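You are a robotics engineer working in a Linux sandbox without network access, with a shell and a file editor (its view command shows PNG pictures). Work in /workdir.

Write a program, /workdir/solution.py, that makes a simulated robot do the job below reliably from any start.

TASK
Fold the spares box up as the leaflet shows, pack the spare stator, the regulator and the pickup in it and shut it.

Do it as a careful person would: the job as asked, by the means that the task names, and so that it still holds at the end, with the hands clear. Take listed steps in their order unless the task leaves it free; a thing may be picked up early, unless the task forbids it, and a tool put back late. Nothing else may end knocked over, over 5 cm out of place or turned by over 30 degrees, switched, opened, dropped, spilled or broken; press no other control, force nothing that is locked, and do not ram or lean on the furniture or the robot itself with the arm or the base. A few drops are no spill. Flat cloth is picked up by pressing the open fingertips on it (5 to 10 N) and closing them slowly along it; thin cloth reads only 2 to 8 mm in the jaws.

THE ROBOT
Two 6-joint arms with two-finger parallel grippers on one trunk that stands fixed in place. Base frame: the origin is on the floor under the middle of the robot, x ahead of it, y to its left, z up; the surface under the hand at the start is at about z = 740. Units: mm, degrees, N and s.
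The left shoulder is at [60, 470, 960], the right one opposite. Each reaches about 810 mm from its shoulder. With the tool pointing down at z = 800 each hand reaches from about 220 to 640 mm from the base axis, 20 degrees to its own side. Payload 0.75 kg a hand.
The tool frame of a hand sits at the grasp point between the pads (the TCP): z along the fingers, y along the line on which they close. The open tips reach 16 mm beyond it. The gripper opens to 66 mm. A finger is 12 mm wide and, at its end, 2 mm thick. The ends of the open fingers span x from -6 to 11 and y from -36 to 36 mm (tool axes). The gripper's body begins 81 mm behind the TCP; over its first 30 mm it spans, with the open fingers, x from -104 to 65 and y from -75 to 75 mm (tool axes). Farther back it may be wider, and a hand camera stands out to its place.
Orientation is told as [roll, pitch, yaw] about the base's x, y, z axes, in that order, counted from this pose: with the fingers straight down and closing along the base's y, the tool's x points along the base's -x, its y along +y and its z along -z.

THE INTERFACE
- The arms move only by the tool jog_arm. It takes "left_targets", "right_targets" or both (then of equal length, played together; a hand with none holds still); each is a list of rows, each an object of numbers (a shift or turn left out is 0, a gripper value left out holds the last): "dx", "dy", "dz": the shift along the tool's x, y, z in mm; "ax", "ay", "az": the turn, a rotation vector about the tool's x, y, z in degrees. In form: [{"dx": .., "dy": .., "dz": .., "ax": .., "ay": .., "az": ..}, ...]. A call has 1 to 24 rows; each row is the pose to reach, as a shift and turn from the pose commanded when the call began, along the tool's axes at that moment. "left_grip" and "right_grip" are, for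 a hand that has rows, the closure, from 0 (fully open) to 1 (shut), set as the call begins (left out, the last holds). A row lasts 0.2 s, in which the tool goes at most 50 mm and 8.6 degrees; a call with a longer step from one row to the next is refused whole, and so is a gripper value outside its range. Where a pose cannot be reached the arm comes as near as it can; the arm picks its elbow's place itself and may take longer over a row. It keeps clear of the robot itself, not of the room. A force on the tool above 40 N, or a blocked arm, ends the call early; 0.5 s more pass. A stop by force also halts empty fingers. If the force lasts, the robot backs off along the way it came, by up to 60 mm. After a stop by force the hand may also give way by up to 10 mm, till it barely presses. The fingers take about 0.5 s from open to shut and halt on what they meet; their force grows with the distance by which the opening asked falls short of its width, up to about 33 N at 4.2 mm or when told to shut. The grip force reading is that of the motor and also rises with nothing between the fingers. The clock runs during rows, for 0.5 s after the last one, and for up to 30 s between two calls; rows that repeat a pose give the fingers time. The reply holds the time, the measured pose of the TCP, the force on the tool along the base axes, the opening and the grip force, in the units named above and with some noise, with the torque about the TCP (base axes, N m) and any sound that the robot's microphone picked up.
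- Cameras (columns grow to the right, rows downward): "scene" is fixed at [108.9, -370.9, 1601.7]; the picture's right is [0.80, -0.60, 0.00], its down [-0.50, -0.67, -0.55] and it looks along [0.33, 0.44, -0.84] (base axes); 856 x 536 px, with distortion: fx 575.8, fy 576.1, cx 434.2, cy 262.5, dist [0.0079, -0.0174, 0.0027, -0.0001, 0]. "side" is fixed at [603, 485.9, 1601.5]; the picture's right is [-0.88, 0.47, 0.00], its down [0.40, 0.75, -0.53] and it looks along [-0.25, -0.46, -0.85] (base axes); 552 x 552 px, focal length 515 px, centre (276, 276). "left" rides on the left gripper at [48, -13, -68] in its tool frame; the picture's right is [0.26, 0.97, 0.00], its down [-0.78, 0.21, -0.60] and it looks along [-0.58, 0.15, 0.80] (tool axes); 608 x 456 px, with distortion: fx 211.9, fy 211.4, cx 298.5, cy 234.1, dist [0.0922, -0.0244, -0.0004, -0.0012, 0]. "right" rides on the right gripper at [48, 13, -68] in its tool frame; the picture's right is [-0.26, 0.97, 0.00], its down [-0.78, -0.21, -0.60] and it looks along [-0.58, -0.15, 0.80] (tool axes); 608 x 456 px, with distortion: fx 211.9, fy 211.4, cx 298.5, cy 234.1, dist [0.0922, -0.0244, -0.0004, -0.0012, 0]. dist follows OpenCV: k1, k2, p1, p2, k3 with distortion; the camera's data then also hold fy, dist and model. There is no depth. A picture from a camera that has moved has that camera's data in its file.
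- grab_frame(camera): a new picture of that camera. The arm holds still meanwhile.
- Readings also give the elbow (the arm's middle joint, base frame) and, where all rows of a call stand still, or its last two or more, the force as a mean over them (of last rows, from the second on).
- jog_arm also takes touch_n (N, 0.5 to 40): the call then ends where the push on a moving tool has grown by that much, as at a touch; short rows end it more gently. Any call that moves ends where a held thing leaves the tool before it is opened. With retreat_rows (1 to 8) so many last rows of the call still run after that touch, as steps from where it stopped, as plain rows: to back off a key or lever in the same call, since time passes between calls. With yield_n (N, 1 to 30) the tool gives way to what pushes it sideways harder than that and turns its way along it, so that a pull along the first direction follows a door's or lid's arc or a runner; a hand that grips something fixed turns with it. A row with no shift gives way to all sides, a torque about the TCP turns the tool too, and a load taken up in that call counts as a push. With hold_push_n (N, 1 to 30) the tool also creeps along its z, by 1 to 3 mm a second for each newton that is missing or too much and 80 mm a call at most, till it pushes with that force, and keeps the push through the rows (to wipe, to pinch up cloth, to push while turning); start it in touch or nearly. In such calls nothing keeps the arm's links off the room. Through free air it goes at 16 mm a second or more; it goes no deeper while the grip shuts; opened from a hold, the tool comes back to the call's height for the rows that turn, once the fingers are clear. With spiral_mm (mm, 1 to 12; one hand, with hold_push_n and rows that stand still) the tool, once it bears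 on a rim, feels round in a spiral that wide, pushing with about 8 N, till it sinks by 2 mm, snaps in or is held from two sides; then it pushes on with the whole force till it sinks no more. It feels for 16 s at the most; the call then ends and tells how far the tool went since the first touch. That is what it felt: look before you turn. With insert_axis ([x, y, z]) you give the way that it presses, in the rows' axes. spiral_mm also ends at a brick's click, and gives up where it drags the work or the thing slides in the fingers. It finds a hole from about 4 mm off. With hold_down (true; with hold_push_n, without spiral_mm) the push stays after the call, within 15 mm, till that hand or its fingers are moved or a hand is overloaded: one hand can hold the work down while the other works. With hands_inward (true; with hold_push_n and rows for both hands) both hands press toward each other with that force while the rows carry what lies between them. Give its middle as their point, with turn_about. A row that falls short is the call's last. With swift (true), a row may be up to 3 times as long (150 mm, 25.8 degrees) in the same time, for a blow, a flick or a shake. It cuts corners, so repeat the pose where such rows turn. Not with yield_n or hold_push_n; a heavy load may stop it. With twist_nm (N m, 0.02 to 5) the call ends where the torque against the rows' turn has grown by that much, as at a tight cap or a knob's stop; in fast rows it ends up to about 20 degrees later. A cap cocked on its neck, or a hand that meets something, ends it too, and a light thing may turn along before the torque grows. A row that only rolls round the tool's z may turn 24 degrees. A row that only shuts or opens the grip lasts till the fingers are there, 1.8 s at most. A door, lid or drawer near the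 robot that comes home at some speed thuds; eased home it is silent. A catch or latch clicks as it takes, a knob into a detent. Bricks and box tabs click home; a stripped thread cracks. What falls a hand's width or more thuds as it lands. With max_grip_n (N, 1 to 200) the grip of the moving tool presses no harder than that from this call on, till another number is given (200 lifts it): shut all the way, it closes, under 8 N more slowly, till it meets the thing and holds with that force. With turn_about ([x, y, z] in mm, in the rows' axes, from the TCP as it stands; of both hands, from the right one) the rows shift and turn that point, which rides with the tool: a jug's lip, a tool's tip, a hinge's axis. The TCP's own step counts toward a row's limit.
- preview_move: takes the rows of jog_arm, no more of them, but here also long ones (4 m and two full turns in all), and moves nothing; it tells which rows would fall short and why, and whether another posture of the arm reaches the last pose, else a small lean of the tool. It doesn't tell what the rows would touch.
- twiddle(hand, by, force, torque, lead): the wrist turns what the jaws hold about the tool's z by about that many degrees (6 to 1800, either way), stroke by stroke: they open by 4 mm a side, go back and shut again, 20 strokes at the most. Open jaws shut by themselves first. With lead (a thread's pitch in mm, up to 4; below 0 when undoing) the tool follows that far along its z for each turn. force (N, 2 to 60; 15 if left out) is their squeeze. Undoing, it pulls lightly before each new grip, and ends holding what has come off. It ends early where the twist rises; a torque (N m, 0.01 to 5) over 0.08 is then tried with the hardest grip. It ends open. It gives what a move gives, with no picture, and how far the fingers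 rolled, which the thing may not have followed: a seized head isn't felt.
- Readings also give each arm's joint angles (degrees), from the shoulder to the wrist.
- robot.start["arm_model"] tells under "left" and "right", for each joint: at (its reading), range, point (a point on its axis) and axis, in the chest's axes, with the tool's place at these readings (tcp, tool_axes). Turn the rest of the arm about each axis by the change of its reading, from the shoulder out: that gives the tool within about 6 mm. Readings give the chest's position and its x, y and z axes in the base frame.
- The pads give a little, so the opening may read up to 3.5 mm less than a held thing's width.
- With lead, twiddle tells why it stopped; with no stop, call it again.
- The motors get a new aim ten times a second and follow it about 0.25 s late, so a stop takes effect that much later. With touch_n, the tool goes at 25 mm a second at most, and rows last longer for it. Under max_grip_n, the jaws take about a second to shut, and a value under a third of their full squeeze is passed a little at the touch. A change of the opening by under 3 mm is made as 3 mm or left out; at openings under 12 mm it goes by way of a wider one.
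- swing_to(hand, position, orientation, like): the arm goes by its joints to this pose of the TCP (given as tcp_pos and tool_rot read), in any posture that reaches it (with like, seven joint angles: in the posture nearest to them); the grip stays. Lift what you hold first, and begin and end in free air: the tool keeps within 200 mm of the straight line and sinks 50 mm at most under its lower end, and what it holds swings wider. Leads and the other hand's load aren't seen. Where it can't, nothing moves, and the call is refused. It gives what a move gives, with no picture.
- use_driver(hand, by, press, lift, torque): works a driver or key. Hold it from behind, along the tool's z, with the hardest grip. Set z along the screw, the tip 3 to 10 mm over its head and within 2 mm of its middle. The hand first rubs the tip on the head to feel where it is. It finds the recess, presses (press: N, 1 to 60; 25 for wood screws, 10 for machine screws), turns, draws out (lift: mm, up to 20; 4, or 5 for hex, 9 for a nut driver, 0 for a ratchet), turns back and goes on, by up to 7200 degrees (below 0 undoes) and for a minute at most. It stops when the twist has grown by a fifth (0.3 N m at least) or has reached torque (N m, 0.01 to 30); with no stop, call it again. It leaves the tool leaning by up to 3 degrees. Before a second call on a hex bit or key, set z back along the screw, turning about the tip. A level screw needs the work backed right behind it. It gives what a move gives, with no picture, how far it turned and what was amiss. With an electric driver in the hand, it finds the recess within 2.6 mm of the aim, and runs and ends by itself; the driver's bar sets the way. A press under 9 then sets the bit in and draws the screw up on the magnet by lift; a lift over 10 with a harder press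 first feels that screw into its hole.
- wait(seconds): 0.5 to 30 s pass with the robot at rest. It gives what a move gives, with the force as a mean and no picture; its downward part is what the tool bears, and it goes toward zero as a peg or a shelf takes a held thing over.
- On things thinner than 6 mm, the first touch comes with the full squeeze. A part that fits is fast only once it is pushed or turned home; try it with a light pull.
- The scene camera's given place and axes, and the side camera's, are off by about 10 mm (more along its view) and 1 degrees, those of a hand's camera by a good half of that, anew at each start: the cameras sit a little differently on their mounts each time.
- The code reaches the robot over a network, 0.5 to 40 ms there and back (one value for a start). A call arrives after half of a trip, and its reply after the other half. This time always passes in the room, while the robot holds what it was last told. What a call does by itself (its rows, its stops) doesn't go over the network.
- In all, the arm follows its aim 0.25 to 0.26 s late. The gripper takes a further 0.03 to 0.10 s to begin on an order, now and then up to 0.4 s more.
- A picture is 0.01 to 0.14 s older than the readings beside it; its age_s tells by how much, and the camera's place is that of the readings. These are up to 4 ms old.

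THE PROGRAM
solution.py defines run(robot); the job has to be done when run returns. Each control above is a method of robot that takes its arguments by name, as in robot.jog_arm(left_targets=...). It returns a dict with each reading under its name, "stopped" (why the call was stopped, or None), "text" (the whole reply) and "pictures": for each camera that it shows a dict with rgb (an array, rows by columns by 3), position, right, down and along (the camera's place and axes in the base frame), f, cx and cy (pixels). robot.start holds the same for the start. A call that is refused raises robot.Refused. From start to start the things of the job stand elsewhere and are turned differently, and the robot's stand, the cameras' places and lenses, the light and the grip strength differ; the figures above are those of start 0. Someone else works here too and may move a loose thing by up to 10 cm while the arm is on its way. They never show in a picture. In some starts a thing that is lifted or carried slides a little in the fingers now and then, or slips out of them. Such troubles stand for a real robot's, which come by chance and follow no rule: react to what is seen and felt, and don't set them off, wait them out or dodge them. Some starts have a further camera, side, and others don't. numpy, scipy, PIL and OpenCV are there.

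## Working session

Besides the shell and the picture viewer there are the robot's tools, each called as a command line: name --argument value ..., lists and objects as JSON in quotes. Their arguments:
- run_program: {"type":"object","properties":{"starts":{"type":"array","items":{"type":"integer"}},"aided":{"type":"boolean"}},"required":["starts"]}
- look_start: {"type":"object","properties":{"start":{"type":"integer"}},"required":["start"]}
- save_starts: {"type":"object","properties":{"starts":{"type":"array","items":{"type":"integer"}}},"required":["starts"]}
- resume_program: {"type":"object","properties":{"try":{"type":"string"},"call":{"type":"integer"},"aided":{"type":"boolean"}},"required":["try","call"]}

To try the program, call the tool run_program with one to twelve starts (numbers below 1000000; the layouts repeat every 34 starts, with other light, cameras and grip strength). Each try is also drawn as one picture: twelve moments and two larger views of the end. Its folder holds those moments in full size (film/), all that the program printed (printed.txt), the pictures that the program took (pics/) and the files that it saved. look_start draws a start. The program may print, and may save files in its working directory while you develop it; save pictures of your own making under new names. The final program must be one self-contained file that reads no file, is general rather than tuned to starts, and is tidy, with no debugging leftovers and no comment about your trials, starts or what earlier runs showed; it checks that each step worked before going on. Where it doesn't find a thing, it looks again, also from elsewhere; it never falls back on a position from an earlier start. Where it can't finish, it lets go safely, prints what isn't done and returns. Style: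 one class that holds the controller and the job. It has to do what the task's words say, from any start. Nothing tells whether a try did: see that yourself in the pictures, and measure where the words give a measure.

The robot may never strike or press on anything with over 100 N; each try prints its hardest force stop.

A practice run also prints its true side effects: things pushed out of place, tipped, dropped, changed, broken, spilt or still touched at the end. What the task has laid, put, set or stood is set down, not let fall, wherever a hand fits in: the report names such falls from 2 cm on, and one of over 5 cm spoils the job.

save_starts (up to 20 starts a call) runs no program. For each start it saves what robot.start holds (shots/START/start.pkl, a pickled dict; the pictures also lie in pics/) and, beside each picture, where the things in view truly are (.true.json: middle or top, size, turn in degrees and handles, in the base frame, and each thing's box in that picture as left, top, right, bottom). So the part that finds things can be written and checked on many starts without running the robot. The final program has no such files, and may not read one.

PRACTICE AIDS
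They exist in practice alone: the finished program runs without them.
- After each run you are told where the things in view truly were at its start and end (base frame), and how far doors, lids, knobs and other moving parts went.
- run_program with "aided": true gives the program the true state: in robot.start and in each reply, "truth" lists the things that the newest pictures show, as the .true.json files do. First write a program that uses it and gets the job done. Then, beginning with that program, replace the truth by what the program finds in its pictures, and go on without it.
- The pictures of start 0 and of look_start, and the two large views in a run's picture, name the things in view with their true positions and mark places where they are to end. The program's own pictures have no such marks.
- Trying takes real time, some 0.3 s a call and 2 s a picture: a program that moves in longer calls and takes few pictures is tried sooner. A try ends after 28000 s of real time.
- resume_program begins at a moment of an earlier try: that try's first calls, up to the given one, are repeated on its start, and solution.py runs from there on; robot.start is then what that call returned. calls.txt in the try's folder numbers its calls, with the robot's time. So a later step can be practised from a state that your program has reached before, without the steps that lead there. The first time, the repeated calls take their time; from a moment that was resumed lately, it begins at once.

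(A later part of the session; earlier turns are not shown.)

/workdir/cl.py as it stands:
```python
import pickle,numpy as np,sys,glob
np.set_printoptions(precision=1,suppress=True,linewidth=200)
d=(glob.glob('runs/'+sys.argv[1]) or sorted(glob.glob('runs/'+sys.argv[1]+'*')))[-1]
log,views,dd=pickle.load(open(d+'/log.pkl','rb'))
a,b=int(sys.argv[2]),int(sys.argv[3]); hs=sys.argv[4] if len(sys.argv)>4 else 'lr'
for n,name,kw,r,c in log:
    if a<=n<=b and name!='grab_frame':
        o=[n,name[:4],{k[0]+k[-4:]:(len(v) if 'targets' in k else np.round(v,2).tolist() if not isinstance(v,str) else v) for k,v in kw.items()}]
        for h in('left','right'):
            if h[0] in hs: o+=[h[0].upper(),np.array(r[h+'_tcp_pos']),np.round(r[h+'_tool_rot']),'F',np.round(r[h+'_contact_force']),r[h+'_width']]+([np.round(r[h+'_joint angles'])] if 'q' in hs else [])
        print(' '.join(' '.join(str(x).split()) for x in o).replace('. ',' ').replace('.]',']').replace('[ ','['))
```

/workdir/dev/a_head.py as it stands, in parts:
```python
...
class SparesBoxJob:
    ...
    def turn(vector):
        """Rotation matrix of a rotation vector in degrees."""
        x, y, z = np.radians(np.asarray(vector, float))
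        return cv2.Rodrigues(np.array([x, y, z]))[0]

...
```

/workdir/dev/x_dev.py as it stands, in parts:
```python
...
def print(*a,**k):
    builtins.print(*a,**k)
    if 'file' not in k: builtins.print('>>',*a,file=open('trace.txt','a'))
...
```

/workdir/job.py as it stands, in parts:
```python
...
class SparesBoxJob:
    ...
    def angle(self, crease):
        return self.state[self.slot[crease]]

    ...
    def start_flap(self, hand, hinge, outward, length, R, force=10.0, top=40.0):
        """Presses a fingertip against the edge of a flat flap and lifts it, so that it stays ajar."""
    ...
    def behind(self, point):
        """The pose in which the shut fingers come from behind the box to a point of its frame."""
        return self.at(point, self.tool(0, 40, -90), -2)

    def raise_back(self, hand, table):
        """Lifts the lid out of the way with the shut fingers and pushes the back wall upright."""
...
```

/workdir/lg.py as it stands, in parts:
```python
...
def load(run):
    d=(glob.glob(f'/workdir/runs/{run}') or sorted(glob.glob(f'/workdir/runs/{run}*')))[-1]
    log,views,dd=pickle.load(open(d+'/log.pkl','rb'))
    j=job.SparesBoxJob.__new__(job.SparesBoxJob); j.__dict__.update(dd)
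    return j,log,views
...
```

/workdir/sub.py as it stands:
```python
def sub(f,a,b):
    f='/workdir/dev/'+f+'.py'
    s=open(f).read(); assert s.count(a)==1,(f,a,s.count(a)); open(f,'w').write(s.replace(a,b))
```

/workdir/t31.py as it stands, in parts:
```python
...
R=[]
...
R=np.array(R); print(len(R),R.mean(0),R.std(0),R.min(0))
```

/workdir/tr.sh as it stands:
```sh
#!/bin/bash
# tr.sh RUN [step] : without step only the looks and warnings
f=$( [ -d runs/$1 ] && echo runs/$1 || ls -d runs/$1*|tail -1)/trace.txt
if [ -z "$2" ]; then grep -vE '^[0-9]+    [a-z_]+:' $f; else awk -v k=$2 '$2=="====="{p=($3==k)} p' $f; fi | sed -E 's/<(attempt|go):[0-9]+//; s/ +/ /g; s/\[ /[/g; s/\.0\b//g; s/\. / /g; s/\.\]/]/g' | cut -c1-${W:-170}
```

```bash
cd /workdir; python3 cl.py 076_start58 658 668 | cut -c1-260; cat dev/b_motion.py
```

```text
658 jog_ {'rgets': 2} L [267.3 125.7 807.3] [-8 22 86] F [1 -2 -2] 66.1 R [403.1 98.9 769.2] [0 -38 90] F [7 5 28] 65.1
659 jog_ {'lgets': 3} L [267.4 127.1 764.4] [-8 22 91] F [0 -0 0] 66.1 R [403 98.9 769.2] [0 -38 90] F [7 6 28] 65.1
660 jog_ {'lgets': 1, 'lgrip': 0.0} L [267.1 126.9 763.8] [-8 22 91] F [-0 -0 0] 66.1 R [403 98.8 769.2] [0 -38 90] F [7 7 28] 65.1
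661 jog_ {'lgets': 1} L [266.9 126.9 763.7] [-8 22 91] F [2 0 1] 66.1 R [403 98.8 769.2] [0 -38 90] F [7 5 27] 65.1
662 jog_ {'lgets': 6} L [257.9 145.1 824.6] [-8 23 92] F [2 -3 -2] 66.1 R [403 98.8 769.2] [0 -38 90] F [6 5 28] 65.1
663 jog_ {'lgets': 3} L [255.4 141.2 863.5] [-8 23 94] F [0 0 -2] 66.1 R [403 98.8 769.2] [0 -38 90] F [4 2 27] 65.1
664 swin {'hhand': 'left', 'ption': [255.4, 141.2, 863.5], 'otion': [-7.5, 23.1, 93.8], 'llike': [57.0, 5.0, 0.0, 128.9, 11.5, 22.6, 142.5]} L [254.8 141.7 862.1] [-7 23 94] F [0 0 2] 66.1 R [403 98.8 769.2] [0 -38 90] F [3 2 28] 65.1
665 jog_ {'lgets': 11} L [350.7 298.4 925.3] [-1 -1 98] F [-1 -0 -1] 66.1 R [403 98.8 769.2] [0 -38 90] F [4 1 28] 65.1
666 jog_ {'rgets': 6} L [351.3 298.5 926.3] [-1 -1 98] F [-0 1 -1] 66.1 R [382.2 54.1 778.1] [3 -32 93] F [4 5 -2] 66.1
667 jog_ {'rgets': 6} L [351.6 298.4 926.6] [-1 -0 98] F [-1 -0 -1] 66.1 R [360.2 47.3 824.6] [6 -26 95] F [1 -0 -2] 66.1
668 swin {'hhand': 'right', 'ption': [360.2, 47.3, 824.6], 'otion': [5.7, -26.4, 95.2], 'llike': [52.7, 48.3, 0.0, 63.6, 27.0, 55.1, -57.0]} L [351.7 298.4 926.8] [-1 -0 98] F [0 -1 -1] 66.1 R [359 46 818.5] [6 -26 95] F [0 -0 0] 66.1
    # ------------------------------------------------------------------ motion

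    STIFFNESS = np.radians([60.0, 200.0, 190.0, 15.0, 60.0, 10.0])  # N m a degree
    FRICTION = 6.0  # by so much a pressing hand reads more than it presses

    def setup_motion(self):
        """Each joint trails its command by a sag, and by a play against the way that it last went."""
        self.command = {h: self.read_pose(h) for h in self.HANDS}
        self.aim = {h: self.joints(h) for h in self.HANDS}
        self.way = {h: np.zeros(6) for h in self.HANDS}
        self.push = {h: np.zeros(3) for h in self.HANDS}
        self.shut_jaws = {h: False for h in self.HANDS}
        self.trail = {h: np.zeros((6, 2)) for h in self.HANDS}
        self.trail_cov = {h: np.tile(np.diag([0.3, 0.1]) ** 2, (6, 1, 1)) for h in self.HANDS}

    def between(self, a, b, share):
        return a[0] + share * (b[0] - a[0]), self.turn(share * self.turn_of(b[1] @ a[1].T)) @ a[1]

    def gap(self, a, b):
        """Shift and turn from pose a to pose b."""
        return np.r_[b[0] - a[0], self.turn_of(b[1] @ a[1].T)]

    def note(self, reply):
        self.reading.update(reply)
        self.clicks += str(reply.get("heard")).count("click")
        return reply

    def offsets(self, hand):
        return self.state[self.slot[hand][:6]]

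    def aimed(self, hand):
        """The true pose at which the hand was last aimed."""
        return self.forward(hand, self.aim[hand] + self.offsets(hand))[:2]

    def lead(self, hand, q, way, push):
        """By how much the command has to lie ahead of the angles q to get there and push."""
        p, _, J = self.jacobian(hand, q)
        out = np.linalg.norm((p - self.links[hand]["shoulder"])[:2]) / 500
        sag = np.array([0, 0.25 - 0.6 * out ** 2, 0, 0, 0, 0]) + self.trail[hand][:, 0]
        play = np.array([0.35, 0.3 + 0.5 * out ** 2, 0.42, 0.1, 0.12, 0.3]) + self.trail[hand][:, 1]
        return sag + np.maximum(play, 0) * way + np.degrees(J[:3].T) @ push / 1000 / self.STIFFNESS

    def send(self, rows, **options):
        """Plays rows of poses, as the readings would show them."""
        targets = {}
        for hand, poses in rows.items():
            p0, R0 = self.command[hand]
            steps = [np.r_[R0.T @ (p - p0), self.turn_of(R0.T @ R)].tolist() for p, R in poses]
            targets[hand + "_targets"] = [dict(zip(("dx", "dy", "dz", "ax", "ay", "az"), s)) for s in steps]
        self.shut_jaws.update({h: options[h + "_grip"] == 1 for h in rows if h + "_grip" in options})
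        reply = self.note(self.robot.jog_arm(**targets, **options))
        done = not reply["stopped"] and "short" not in reply["text"]
        if done:
            self.command.update({hand: poses[-1] for hand, poses in rows.items()})
            return
        for hand in self.HANDS:
            self.command[hand], self.aim[hand] = self.read_pose(hand), self.joints(hand)
            self.way[hand], self.push[hand] = np.zeros(6), np.zeros(3)
            self.trail_cov[hand][:, 0, 0] += 0.5
        raise self.Setback(reply["stopped"] or "a pose was out of reach")

    def drive(self, courses, push=None, free=False, rest=0, **options):
        """Leads the joints through rows of angles. With free, what they miss by is taken as friction."""
        rows = {}
        for hand, course in courses.items():
            force = np.asarray((push or {}).get(hand, np.zeros(3)), float)
            forces = force if force.ndim == 2 else [force] * len(course)
            rows[hand] = []
            for q, force in zip(course, forces):
                step = q - self.aim[hand]
                self.way[hand] = np.clip(self.way[hand] + step / 0.04, -1, 1)
                self.trail_cov[hand][:, 0, 0] += 0.001 * np.abs(step[:3]).sum()
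                self.aim[hand], self.push[hand] = q, force
                rows[hand].append(self.forward(hand, q + self.lead(hand, q, self.way[hand], force))[:2])
        rows = self.subdivide({h: self.command[h] for h in rows}, rows, 49, 8.4)
        rows = {hand: poses + poses[-1:] * rest for hand, poses in rows.items()}
        for first in range(0, len(next(iter(rows.values()))), 24):
            self.send({hand: poses[first:first + 24] for hand, poses in rows.items()}, **options)
        for hand in courses if free else ():
            for j, miss in enumerate(self.joint_miss(hand)):
                H, P = np.array([1, self.way[hand][j]]), self.trail_cov[hand][j] + np.diag([0.06, 0.02]) ** 2
                gain = P @ H / (H @ P @ H + 0.05 ** 2)
                self.trail[hand][j] = np.clip(self.trail[hand][j] + gain * miss, (-2, -0.4), (2, 0.4))
                self.trail_cov[hand][j] = P - np.outer(gain, H @ P)

    def joint_miss(self, hand):
        return self.aim[hand] - self.joints(hand)

    def subdivide(self, starts, paths, step, turn):
        """Cuts paths of equal length into rows of at most step mm and turn degrees."""
        rows = {hand: [] for hand in paths}
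        for k in range(len(next(iter(paths.values())))):
            ends = {h: (path[k - 1] if k else starts[h], path[k]) for h, path in paths.items()}
            gaps = [self.gap(*pair) for pair in ends.values()]
            count = max(max(np.linalg.norm(g[:3]) / step, np.linalg.norm(g[3:]) / turn, 0.1) for g in gaps)
            count = int(np.ceil(count))
            for hand, pair in ends.items():
                rows[hand] += [self.between(*pair, (i + 1) / count) for i in range(count)]
        return rows

    def solve(self, hand, pose, near=None):
        q, room = self.inverse(hand, pose, near)
        if room < 0:
            raise self.Setback(f"the {hand} arm can't reach {np.round(pose[0])}")
        return q

    def move(self, paths, step=8.0, **options):
        """Moves hands along straight lines through true poses, step mm a row."""
        courses = {}
        for hand, poses in self.subdivide({h: self.aimed(h) for h in paths}, paths, step, 5).items():
            q, courses[hand] = self.aim[hand] + self.offsets(hand), []
            for pose in poses:
                q = self.solve(hand, pose, q)
                courses[hand].append(q - self.offsets(hand))
        self.drive(courses, **options)

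    def travel(self, targets, **options):
        """Moves hands through free air by their joints, easing in at the end."""
        ends = {h: self.solve(h, pose) - self.offsets(h) for h, pose in targets.items()}
        count = int(max(np.max(np.abs(ends[h] - self.aim[h]) / (3, 3, 4, 7, 6, 7.5)) for h in ends)) + 1
        shares = np.r_[np.arange(1, count), count - 0.4, count - 0.1, count] / count
        courses = {h: [self.aim[h] + s * (q - self.aim[h]) for s in shares] for h, q in ends.items()}
        self.drive(courses, free=True, **options)

    def rise(self, hand, height):
        """Lifts a hand straight up till its fingertips are that far over the table."""
        self.holds.pop(hand, None)
        p, R = self.pose(hand)
        lift = self.TABLE + height - p[2] - self.TIP * R[2, 2]
        if lift > 5:
            self.move({hand: [(p + (0, 0, 5), R), (p + (0, 0, lift), R)]}, step=25)

    def park(self, hand, R=None):
        """Takes a hand out of the other's way, and there turns it about to suit the tool axes R."""
        self.rise(hand, 90)
        spot = np.array([350.0, 300.0 if hand == "left" else -300.0, self.TABLE + 190])
        for axes in (self.aimed(hand)[1], R):
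            if axes is not None:
                pose = max(((spot, self.tool(self.yaw_of(axes) + turn)) for turn in (0, -20, 20)),
                           key=lambda pose: min(self.inverse(hand, pose)[1], 5))
                if np.linalg.norm(self.gap(self.aimed(hand), pose)) > 15:
                    self.travel({hand: pose})

    def approach(self, hand, pose, height=90):
        """Brings a hand to a pose from straight above."""
        lift = max(0, self.TABLE + height - pose[0][2] - self.TIP * pose[1][2, 2])
        above = pose[0] + (0, 0, lift), pose[1]
        gap = self.gap(self.aimed(hand), above)
        if np.linalg.norm(gap[3:]) > 100:
            self.park(hand, pose[1])
        if np.linalg.norm(gap[:2]) > 30 or np.linalg.norm(gap[3:]) > 12:
            self.rise(hand, height)
            self.travel({hand: above})
        if np.linalg.norm(self.gap(self.aimed(hand), pose)) > 0.1:
            self.move({hand: [pose]}, step=20, free=True)

    def miss(self, hand):
        """From where the fingertips are to where they were aimed."""
        (p0, R0), (p1, R1) = self.pose(hand), self.aimed(hand)
        return p1 - p0 + self.TIP * (R1[:, 2] - R0[:, 2])

    def effort(self, hand):
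        """The force with which the hand pushes, from how far its joints are held off their aim."""
        give = np.degrees(self.jacobian(hand, self.aim[hand])[2][:3].T) / 1000 / self.STIFFNESS[:, None]
        return self.push[hand] + np.linalg.lstsq(give, self.joint_miss(hand), rcond=None)[0]

    def settle(self, *hands, within=1.0):
        """Corrects the command until hands in free air are where they were aimed."""
        for _ in range(4):
            hands = [h for h in hands if np.linalg.norm(self.miss(h)) > within]
            if not hands:
                return True
            for hand in hands:
                miss = self.joint_miss(hand)
                self.way[hand] = np.where(np.abs(miss) > (0.07, 0.07, 0.1, 0.3, 0.2, 0.6), np.sign(miss), self.way[hand])
            self.drive({h: [self.aim[h]] for h in hands}, free=True)
        return False

    def synchronise(self, hand):
        """Tells the arm its pose in absolute terms, so that its command is exactly known."""
        p, R = self.read_pose(hand)
        orientation = Rotation.from_matrix(R @ self.DOWN).as_euler("xyz", degrees=True)
        self.note(self.robot.swing_to(hand=hand, position=p.tolist(), orientation=orientation.tolist(),
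                                      like=list(self.reading[hand + "_joint angles"])))
        self.command[hand], self.aim[hand] = (p, R), self.joints(hand)

    def grip(self, hand, width, **options):
        closure = {hand + "_grip": float(np.clip(1 - width / 66.0, 0, 1))}
        self.send({hand: [self.command[hand]]}, **closure, **options)

    def level_frame(self):
        return self.box_frame()[0], self.turn([0, 0, self.state[self.slot["box"][5]]])

    def at(self, point, R, side=0.0):
        """The TCP pose that puts the fingertip at y = side on a point, both given in the box frame."""
        origin, axes = self.level_frame()
        return origin + axes @ (np.asarray(point, float) - R @ (3, side, self.TIP)), axes @ R

    def tip(self, hand, side=0.0):
        """Where the fingertip at y = side is in the box frame."""
        (p, R), (origin, axes) = self.pose(hand), self.level_frame()
        return axes.T @ (p + R @ (3, side, self.TIP) - origin)

    def force(self, vector):
        """A force given in the box frame, along the base's axes."""
        return np.asarray(vector, float) @ self.level_frame()[1].T
```

resume_program --try "076_start60" --call 495 --aided true

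```text
start 60: the program ran to its end; ended at 827 s after 109 calls; force stops 1, the hardest at 40 N; side effects: kit box lid is still touched; picture: runs/077_start60/film.png
truly, at the start (base frame, mm): spares box middle [379.0, 133.0, 741.0], turned -2.0 degrees; spare stator middle [486.0, -184.0, 753.0], turned -84.0 degrees; spares box inside top [379.0, 135.0, 743.0], turned -2.0 degrees; regulator middle [386.0, -225.0, 751.0], turned 98.0 degrees; pickup middle [379.0, -114.0, 750.0], turned -70.0 degrees; spares box back wall middle [383.0, 235.0, 741.0], turned to -0.0 degrees (shut 90.0, open 0.0); spares box right side middle [501.0, 129.0, 741.0], turned to 0.0 degrees (shut 90.0, open 0.0); spares box right back ear middle [505.0, 230.0, 741.0], turned to 0.0 degrees (shut 90.0, open 0.0); spares box left side middle [257.0, 138.0, 741.0], turned to 0.0 degrees (shut 90.0, open 0.0); spares box front wall middle [376.0, 31.0, 741.0], turned to -0.0 degrees (shut 90.0, open 0.0); spares box left back ear middle [261.0, 239.0, 741.0], turned to 0.0 degrees (shut 90.0, open 0.0); spares box lid middle [387.0, 332.0, 741.0], turned to 0.0 degrees (shut 90.0, open 0.0); spares box wall top middle [375.0, 2.0, 741.0], turned to -0.0 degrees (shut 90.0, open 0.0); spares box right front ear middle [498.0, 26.0, 741.0], turned to -0.0 degrees (shut 90.0, open 0.0); spares box left front ear middle [254.0, 35.0, 741.0], turned to -0.0 degrees (shut 90.0, open 0.0); spares box inner wall middle [373.0, -26.0, 741.0], turned to -0.0 degrees (shut 90.0, open 0.0)
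truly, at the end (base frame, mm): spares box middle [393.0, -82.0, 742.0], turned 3.0 degrees; spare stator middle [520.0, -263.0, 753.0], turned -88.0 degrees; spares box inside top [393.0, -80.0, 743.0], turned 3.0 degrees; regulator middle [364.0, -263.0, 751.0], turned 95.0 degrees; pickup middle [445.0, -342.0, 750.0], turned -98.0 degrees; spares box lid middle [384.0, 117.0, 741.0], turned to 0.2 degrees (shut 90.0, open 0.0); spares box back wall middle [389.0, 20.0, 741.0], turned to -0.2 degrees (shut 90.0, open 0.0); spares box right lid wing middle [472.0, 124.0, 761.0], turned to 100.6 degrees (shut 90.0, open 0.0); spares box left lid wing middle [295.0, 116.0, 761.0], turned to 98.1 degrees (shut 90.0, open 0.0); spares box right back ear middle [458.0, -5.0, 767.0], turned to 88.1 degrees (shut 90.0, open 0.0); spares box lid flap middle [380.0, 196.0, 761.0], turned to 69.4 degrees (shut 90.0, open 0.0); spares box left back ear middle [322.0, -11.0, 767.0], turned to 87.6 degrees (shut 90.0, open 0.0); spares box right side middle [490.0, -77.0, 767.0], turned to 89.9 degrees (shut 90.0, open 0.0); spares box left side middle [297.0, -87.0, 767.0], turned to 90.8 degrees (shut 90.0, open 0.0); spares box inner wall middle [397.0, -152.0, 769.0], turned to 99.5 degrees (shut 90.0, open 0.0); spares box wall top middle [397.0, -156.0, 793.0], turned to 79.6 degrees (shut 90.0, open 0.0)
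truly, parts that move: spares box back wall turns from 90 (shut) to 0 (open) degrees: -0 at the start, -3 to 0.8 on the way, -0.2 at the end; spares box right side turns from 90 (shut) to 0 (open) degrees: 0 at the start, 0 to 161.3 on the way, 89.9 at the end; spares box right back ear turns from 90 (shut) to 0 (open) degrees: 0 at the start, -78.9 to 163.7 on the way, 88.1 at the end; spares box left side turns from 90 (shut) to 0 (open) degrees: 0 at the start, 0 to 161.9 on the way, 90.8 at the end; spares box front wall turns from 90 (shut) to 0 (open) degrees: -0 at the start, -2.6 to 90.6 on the way, 89.5 at the end; spares box left back ear turns from 90 (shut) to 0 (open) degrees: 0 at the start, -78.9 to 162.1 on the way, 87.6 at the end; spares box lid turns from 90 (shut) to 0 (open) degrees: 0 at the start, -0.4 to 3.2 on the way, 0.2 at the end; spares box wall top turns from 90 (shut) to 0 (open) degrees: -0 at the start, -0.6 to 98.7 on the way, 79.6 at the end
/workdir/runs/076_start60/ck_13.pkl
DONE 604
```

```bash
cd /workdir; W=170 ./tr.sh 077_start60 | grep -E "raise_flap|wing.=|>>|#" | grep -v '!' | tail -32
```

```text
>> /workdir/runs/076_start60/ck_13.pkl
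521 L fold_flap:1512<fold_lid_edge:1588 4 468 0.66 [341.9 -70.9 -0.4] [344, -73] 0 wing+=16/18
544 L fold_flap:1516<fold_lid_edge:1588 4 500 0.64 [342 -70.5 -0.3] [344, -73] 0 wing+=99/101
586 L fold_flap:1512<fold_lid_edge:1588 4 457 0.62 [393.1 -78 2.8] [395, -80] 3 wing-=16/17
604 L fold_flap:1516<fold_lid_edge:1588 4 477 0.62 [391.3 -79.8 2.7] [393, -82] 3 wing-=98/98
>> DONE 604
```

```bash
cd /workdir; grep -E "raise_flap:10(5[5-9]|6)" runs/077_start60/trace.txt | grep -v '!' | sed 's/  */ /g' | cut -c1-140; cat tr.sh; grep -n "goal" dev/a_head.py
```

```text
530 raise_flap:1055<fold_flap:1514 l tip [ 97.8 199.6 10.7] miss [ 1.8 2.5 -2.7] F [ 9. -0. -1.] w 66.1
531 raise_flap:1057<fold_flap:1514 l tip [ 66.3 199.1 37.4] miss [ 1.1 0.9 -2.7] F [ 7. -1. -0.] w 66.1
532 raise_flap:1059<fold_flap:1514 l tip [ 45.6 204. 11.6] miss [ 2.2 1.4 -1.3] F [-0. 0. 9.] w 24.3
533 raise_flap:1066<fold_flap:1514 l tip [ 45.7 204.1 11.5] miss [ 2.1 1.4 -1.1] F [-1. -0. 14.] w 24.1
534 raise_flap:1066<fold_flap:1514 l tip [ 45.9 204.1 11.2] miss [ 1.9 1.3 -0.9] F [-1. 1. 19.] w 23.9
535 raise_flap:1066<fold_flap:1514 l tip [ 45.5 204.4 11.1] miss [ 2.3 1. -0.8] F [-1. -1. 23.] w 24.1
536 raise_flap:1066<fold_flap:1514 l tip [ 45.6 204.4 10.9] miss [ 2.1 1.1 -0.6] F [ 0. -2. 25.] w 23.9
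537 raise_flap:1066<fold_flap:1514 l tip [ 45.5 204.6 10.7] miss [ 2.3 0.8 -0.4] F [-1. -4. 28.] w 24.3
538 raise_flap:1068<fold_flap:1514 l tip [ 74.6 204.6 35. ] miss [ 0.5 0.9 -1.4] F [-3. 2. 2.] w 24.5
592 raise_flap:1055<fold_flap:1514 l tip [-101. 203.8 8.9] miss [ 1.5 -1.9 0.6] F [-9. 4. 2.] w 66.1
593 raise_flap:1057<fold_flap:1514 l tip [-65.2 202.1 36.2] miss [-2.2 -2.1 0. ] F [-7. 2. 3.] w 66.1
594 raise_flap:1059<fold_flap:1514 l tip [-50.5 205. 11.9] miss [ 2.6 0.4 -0.1] F [-4. 3. 10.] w 23.8
595 raise_flap:1066<fold_flap:1514 l tip [-50.4 205. 11.8] miss [2.5 0.4 0. ] F [-5. 2. 15.] w 23.9
596 raise_flap:1066<fold_flap:1514 l tip [-50.4 204.9 11.7] miss [2.4 0.6 0.1] F [-4. 3. 18.] w 23.9
597 raise_flap:1066<fold_flap:1514 l tip [-50.4 204.8 11.6] miss [2.5 0.6 0.2] F [-4. 5. 24.] w 23.9
598 raise_flap:1068<fold_flap:1514 l tip [-77.1 204.6 34.6] miss [1.9 0.8 0.4] F [ 2. -2. -2.] w 23.8
#!/bin/bash
# tr.sh RUN [step] : without step only the looks and warnings
f=$( [ -d runs/$1 ] && echo runs/$1 || ls -d runs/$1*|tail -1)/trace.txt
if [ -z "$2" ]; then grep -vE '^[0-9]+    [a-z_]+:' $f; else awk -v k=$2 '$2=="====="{p=($3==k)} p' $f; fi | sed -E 's/<(attempt|go):[0-9]+//; s/ +/ /g; s/\[ /[/g; s/\.0\b//g; s/\. / /g; s/\.\]/]/g' | cut -c1-${W:-170}
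51:                   "height": 9, "offset": 25, "goal": (-38, 2), "yaw": -90},
53:                      "height": 6, "offset": 0, "goal": (46, 14), "yaw": 0},
55:                   "height": 7, "offset": 0, "goal": (44, -38), "yaw": -90},
```

```bash
cd /workdir; python3 cl.py 076_start58 706 714 | cut -c1-220; grep -E "^(661|707) " runs/076_start58/trace.txt | cut -c1-900; python3 - <<'E'
import pickle
log,views,job=pickle.load(open('runs/076_start58/log.pkl','rb'))
for e in log:
    if e[0] in (706,707,708,711,712,713): print(e[0],{h:e[4][h][0].round(1) for h in e[4]}, e[2].get('right_targets',[{}])[-1])
E
grep -E "^ *(661|707)\b" runs/076_start58/calls.txt | cut -c1-600
```

```text
706 jog_ {'lgets': 1} L [276.1 126.8 759.4] [-8 22 91] F [-7 18 27] 66.1 R [415.2 96.6 768.5] [0 -38 88] F [4 5 27] 65.1
707 jog_ {'lgets': 5} L [277.8 124.4 759.7] [-8 21 90] F [-0 0 3] 66.1 R [415.2 96.3 770.1] [1 -38 88] F [0 -1 2] 66.1
708 jog_ {'lgets': 6} L [272.7 143.4 821.1] [-9 22 89] F [2 -2 -2] 66.1 R [415.2 96.5 770.3] [1 -38 88] F [-0 -0 2] 66.1
709 jog_ {'lgets': 3} L [274.7 140.4 865.1] [-10 23 89] F [0 1 -3] 66.1 R [415.2 96.5 770.4] [1 -38 88] F [0 -0 1] 66.1
710 swin {'hhand': 'left', 'ption': [274.7, 140.4, 865.1], 'otion': [-10.3, 22.9, 89.0], 'llike': [54.5, 6.2, 0.0, 127.1, 12.7, 22.5, 134.8]} L [274.1 141.2 863 ] [-10 23 89] F [0 -1 1] 66.1 R [415.2 96.5 770.4] [1 -38 8
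711 jog_ {'lgets': 10} L [354.4 298.8 923.8] [-2 -2 94] F [-1 -1 -1] 66.1 R [415.2 96.5 770.4] [1 -38 88] F [-0 2 1] 66.1
712 jog_ {'rgets': 6} L [354.6 298.9 924.3] [-2 -2 94] F [-1 -1 -1] 66.1 R [422.1 65.1 847.3] [-2 -40 89] F [4 6 -1] 66.1
713 jog_ {'rgets': 3} L [354.9 299 924.5] [-2 -2 94] F [-1 -1 -1] 66.1 R [427.1 66.2 891.4] [-4 -42 90] F [-0 -0 -2] 66.1
714 swin {'hhand': 'right', 'ption': [427.1, 66.2, 891.4], 'otion': [-3.6, -42.0, 89.9], 'llike': [48.7, 44.1, 0.0, 64.2, 36.3, 41.5, -61.1]} L [355 299 924.6] [-2 -2 94] F [-1 -1 -1] 66.1 R [426.1 65.1 884.8] [-3 -41 90
661    # ["left hand out of reach, approached as far as the arm can: row 1 (row 1: the arm would meet the robot's body; short by 3.0 mm and 2.0 degrees)"]
661 LETGO None
661    ! let_go:1649<let_go:1786 ['left'] {'plat': 0}
707    # ['stops so far: 1, the hardest at 40 N', 'stopped in row 4 (left hand): the force on the tool passed its limit at 40 N (the readings are from after the stop); the commanded pose is now the measured one']
707 LETGO None
706 {'left': array([280. , 119.6, 759.3]), 'right': array([394.5,  76.2, 715.8])} {}
707 {'left': array([279.6, 119.4, 758.2]), 'right': array([394.5,  76.2, 715.8])} {}
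708 {'left': array([277.8, 124.4, 759.7]), 'right': array([415.2,  96.3, 770.1])} {}
711 {'left': array([274.7, 140.4, 865.1]), 'right': array([415.2,  96.3, 770.1])} {}
712 {'left': array([360.6, 298.8, 935. ]), 'right': array([415.2,  96.3, 770.1])} {'dx': -28.92999105864947, 'dy': -10.34905183198659, 'dz': -89.32512850198661, 'ax': 2.0984269735955623, 'ay': -2.5819118333618314, 'az': -0.742551539794134}
713 {'left': array([360.6, 298.8, 935. ]), 'right': array([425.7,  63.3, 858. ])} {'dx': -35.3544641048595, 'dy': -7.457275537265663, 'dz': -34.645499143677895, 'ax': 1.9173913212507976, 'ay': -2.2372328990664703, 'az': -0.5317679859827013}
661 924.9 s jog_arm
707 982.2 s jog_arm
```

```bash
cd /workdir; python3 - <<'E'
from sub import sub
sub('b_motion','''        done = not reply["stopped"] and "short" not in reply["text"]
        if done:
            self.command.update({hand: poses[-1] for hand, poses in rows.items()})
            return
        for hand in self.HANDS:
''','''        if not reply["stopped"] and "short" not in reply["text"]:
            self.command.update({hand: poses[-1] for hand, poses in rows.items()})
            return
        for hand in self.HANDS if reply["stopped"] else rows:
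''')
sub('f_job','43.2, R, 176, 89, 7 * s)','43.2, R, 171, 89.5, 7 * s)')
sub('f_job','x = max(395, self.edge + 155) if s < 0','x = max(404, self.edge + 160) if s < 0')
sub('f_job','-78 - 0.6 * max(0, x - 395), 3 * (s < 0)','-78 - 0.6 * max(0, x - 400), 3 * (s < 0)')
sub('f_job','out, table = self.turn([0, 0, outward])[:2, 0], 0.0','out = self.turn([0, 0, outward])[:2, 0]')
sub('f_job','table = self.start_flap("left", hinge, outward','self.start_flap("left", hinge, outward')
sub('f_job','self.angle(name), table, over, lean)','self.angle(name), over, lean)')
sub('f_job','''        table = 0.0
        for _ in range(5):''','''        for _ in range(5):''')
sub('f_job','table = self.start_flap("left", (0, 127.7)','self.start_flap("left", (0, 127.7)')
sub('f_job','self.raise_back("left", table)','self.raise_back("left")')
sub('d_fold','''        bias = np.array([0, 0, table])
        edge =''','''        bias = self.bias[hand] = np.array([0, 0, table])
        edge =''')
sub('d_fold','''R, side)]})
        return table
''','''R, side)]})
''')
sub('d_fold','R, ajar, table, over, lean=0.0)','R, ajar, over, lean=0.0)')
sub('d_fold','''        sign = np.sign(R[:, 1] @ out)
        bias = np.array([0, 0, table])
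''','''        sign, bias = np.sign(R[:, 1] @ out), self.bias[hand]
''')
sub('d_fold','def raise_back(self, hand, table):','def raise_back(self, hand):')
sub('d_fold','flank, bias = np.array([0, 0.29, 0.96]), np.array([0, 0, table])','flank, bias = np.array([0, 0.29, 0.96]), self.bias[hand]')
sub('d_fold','self.behind(path[0] + (0, 27, table))','self.behind(path[0] + (0, 27, 0) + bias)')
E
cat dev/a_head.py
```

```text
"""Folds the spares box from its flat blank, packs the three spares and shuts it.

Units are mm, degrees and N. The box frame has its origin on the table under the middle of the
floor, u across the blank, v along it toward the lid, and z up.
"""
import contextlib
import itertools

import cv2
import numpy as np
from scipy.ndimage import map_coordinates
from scipy.spatial.transform import Rotation


class SparesBoxJob:
    HANDS = ("left", "right")
    TABLE = 740.0
    CARD = 3.0
    TIP = 16.0
    DOWN = np.diag([-1.0, 1.0, -1.0])
    JOINTS = [0, 1, 3, 4, 5, 6]

    # Panels of the blank: parent, a point on the crease, the crease's axis, convex outline.
    PANELS = {
        "floor": (None, None, None, [(-96.5, -76.6), (96.5, -76.6), (96.5, 76.8), (-96.5, 76.8)]),
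        "front": ("floor", (0, -76.6), (-1, 0), [(-96, -127.5), (96, -127.5), (96, -76.6), (-96, -76.6)]),
        "top": ("front", (0, -127.5), (-1, 0), [(-93, -134.4), (93, -134.4), (93, -127.5), (-93, -127.5)]),
        "inner": ("top", (0, -134.4), (-1, 0), [(-91, -183.2), (91, -183.2), (93, -134.4), (-93, -134.4)]),
        "back": ("floor", (0, 76.8), (1, 0), [(-96, 76.8), (96, 76.8), (96, 127.7), (-96, 127.7)]),
        "lid": ("back", (0, 127.7), (1, 0), [(-91.8, 127.7), (91.8, 127.7), (91.8, 271.1), (-91.8, 271.1)]),
        "flap": ("lid", (0, 271.1), (1, 0), [(-87, 271.1), (87, 271.1), (76, 313.3), (-76, 313.3)]),
    }
    for s, mark in ((1, "+"), (-1, "-")):
        for name, parent, point, axis, outline in (
                ("side", "floor", (96.5, 0), (0, -s), [(96.5, -73.2), (147.7, -73.2), (147.7, 73.2), (96.5, 73.2)]),
                ("front ear", "side" + mark, (0, -73.2), (-1, 0),
                 [(99.5, -132), (136, -132), (145.6, -113), (145.6, -73.2), (99.5, -73.2)]),
                ("back ear", "side" + mark, (0, 73.2), (1, 0),
                 [(99.5, 73.2), (145.6, 73.2), (145.6, 113), (136, 132), (99.5, 132)]),
                ("wing", "lid", (91.8, 0), (0, -s),
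                 [(91.8, 135), (103, 139), (114, 148), (125, 163), (135, 181), (135, 248.5), (91.8, 264.5)])):
            PANELS[name + mark] = (parent, (s * point[0], point[1]), axis, (np.array(outline) * (s, 1))[::s])
    del s, mark, name, parent, point, axis, outline
    CREASES = list(PANELS)[1:]

    # Parts: outer radius, the turn after which they look the same;
    # the ways round that the jaws can take them, their opening, the width that they then hold, the tips'
    # height and the grip's distance from the middle; their place in the box and the tool's yaw there.
    PARTS = {
        "stator": {"radius": 40, "period": 45, "grasps": range(-105, 180, 15), "open": 44, "held": (18, 34),
                   "height": 9, "offset": 25, "goal": (-38, 2), "yaw": -90},
        "regulator": {"radius": 38, "period": 360, "grasps": (0, 90, 180, 270), "open": 66, "held": (48, 62),
                      "height": 6, "offset": 0, "goal": (46, 14), "yaw": 0},
        "pickup": {"radius": 28, "period": 180, "grasps": (0, 180), "open": 66, "held": (15, 58),
                   "height": 7, "offset": 0, "goal": (44, -38), "yaw": -90},
    }

    class Unfinished(Exception):
        """A step that could not be done."""

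    class Setback(Exception):
        """A try at a step that went wrong."""

    def __init__(self, robot):
        self.robot = robot
        self.reading = dict(robot.start)
        self.arm = robot.start["arm_model"]
        self.links = {h: self.measure_links(h) for h in self.HANDS}
        self.mount = {h: self.camera_mount(h, robot.start["pictures"][h]) for h in self.HANDS}
        self.fixed_cameras = [c for c in robot.start["pictures"] if c not in self.HANDS]
        self.setup_model()
        self.setup_motion()
        self.clicks = 0
        self.holds = {}  # how a hand holds the box down
        self.loose = {}  # the creases that the step in hand can change, with their ranges
        self.places = {}  # x, y and yaw of each part
        self.packed = set()
        self.carried = None  # the part in the right hand, and the pose in which it was gripped
        self.edge = self.vacant = None  # the table's near edge, and the spots that are free for a part

    # ------------------------------------------------------------------ geometry

    @staticmethod
    def turn(vector):
        """Rotation matrix of a rotation vector in degrees."""
        x, y, z = np.radians(np.asarray(vector, float))
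        return cv2.Rodrigues(np.array([x, y, z]))[0]

    @staticmethod
    def turn_of(matrix):
        return Rotation.from_matrix(matrix).as_rotvec(degrees=True)

    @classmethod
    def tool(cls, yaw, tilt=0.0, toward=0.0):
        """Tool axes: fingers down, turned by yaw, then tilted so that they point toward an azimuth."""
        a = np.radians(toward)
        return cls.turn([tilt * np.sin(a), -tilt * np.cos(a), 0]) @ cls.turn([0, 0, yaw]) @ cls.DOWN

    @staticmethod
    def yaw_of(axes):
        return np.degrees(np.arctan2(-axes[0, 1], axes[1, 1]))

    def forward(self, hand, q):
        """TCP, tool axes, joint axes and joint places for the six joint angles q."""
        model = self.arm[hand]
        rot, shift, axes, points = np.eye(3), np.array([0.0, 0.0, 960.0]), [], []
        for angle, j in zip(q, self.JOINTS):
            axis, point = np.array(model["axis"][j]), np.array(model["point"][j])
            axes.append(rot @ axis)
            points.append(rot @ point + shift)
            step = self.turn(axis / np.linalg.norm(axis) * (angle - model["at"][j]))
            shift = shift + rot @ (point - step @ point)
            rot = rot @ step
        return rot @ model["tcp"] + shift, rot @ np.array(model["tool_axes"]).T, np.array(axes), np.array(points)

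    def jacobian(self, hand, q):
        p, R, axes, points = self.forward(hand, q)
        return p, R, np.vstack([np.radians(np.cross(axes, p - points).T), axes.T])

    def measure_links(self, hand):
        """The shoulder's place, the links' lengths and the arm's axes with all joints at zero."""
        tcp, axes, joint_axes, points = self.forward(hand, np.zeros(6))
        upper, fore = points[2] - points[1], points[4] - points[2]
        return {"shoulder": points[1], "upper": np.linalg.norm(upper), "fore": np.linalg.norm(fore),
                "hand": np.linalg.norm(tcp - points[4]), "axes": axes,
                "signs": np.round(joint_axes[np.arange(6), [2, 1, 1, 2, 1, 2]]),
                "lean": np.degrees([np.arctan2(upper[0], upper[2]), np.arctan2(fore[0], fore[2])]),
                "limits": np.array(self.arm[hand]["range"])[self.JOINTS]}

    def inverse(self, hand, pose, near=None):
        """Joint angles for a pose, and the room in degrees that the tightest joint has left."""
        links = self.links[hand]
        wrist = pose[0] - links["hand"] * pose[1][:, 2] - links["shoulder"]
        a, b, span = links["upper"], links["fore"], np.linalg.norm(wrist)
        reach = min(span, a + b - 0.01)
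        azimuth = np.degrees(np.arctan2(wrist[1], wrist[0]))
        upper = np.degrees(np.arccos(wrist[2] / span) - np.arccos((a * a + reach * reach - b * b) / (2 * a * reach)))
        bend = np.degrees(np.arccos((reach * reach - a * a - b * b) / (2 * a * b)))
        shoulder, pitch = upper - links["lean"][0], upper + bend - links["lean"][1]
        rest = (self.turn([0, 0, azimuth]) @ self.turn([0, pitch, 0])).T @ pose[1] @ links["axes"].T
        flex = np.degrees(np.arccos(np.clip(rest[2, 2], -1, 1)))
        roll, spin = np.degrees([np.arctan2(rest[1, 2], rest[0, 2]), np.arctan2(rest[2, 1], -rest[2, 0])])
        options = [(np.array([azimuth, shoulder, pitch - shoulder, roll + flip, flex * (1 - flip / 90), spin + flip])
                    * links["signs"] + 180) % 360 - 180 for flip in (0, 180)]
        if near is None:
            q = min(options, key=lambda q: abs(q[3]) + 100 * (q[4] < 0))
        else:
            q = min((near + (q - near + 180) % 360 - 180 for q in options), key=lambda q: np.abs(q - near).sum())
        return q, min(np.min(q - links["limits"][:, 0]), np.min(links["limits"][:, 1] - q), (a + b - 8 - span) / 2)

    def joints(self, hand):
        return np.array(self.reading[hand + "_joint angles"])[self.JOINTS]

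    def read_pose(self, hand):
        rot = Rotation.from_euler("xyz", self.reading[hand + "_tool_rot"], degrees=True).as_matrix()
        return np.array(self.reading[hand + "_tcp_pos"], float), rot @ self.DOWN

    def corrected(self, hand, pose, q, offsets):
        """The pose to which the joints' offsets carry a pose that is read at the angles q."""
        p0, R0 = self.forward(hand, q)[:2]
        p1, R1 = self.forward(hand, q + offsets)[:2]
        return pose[0] + p1 - p0, R1 @ R0.T @ pose[1]

    def pose(self, hand):
        """Where the TCP truly is."""
        return self.corrected(hand, self.read_pose(hand), self.joints(hand), self.state[self.slot[hand]][:6])
```

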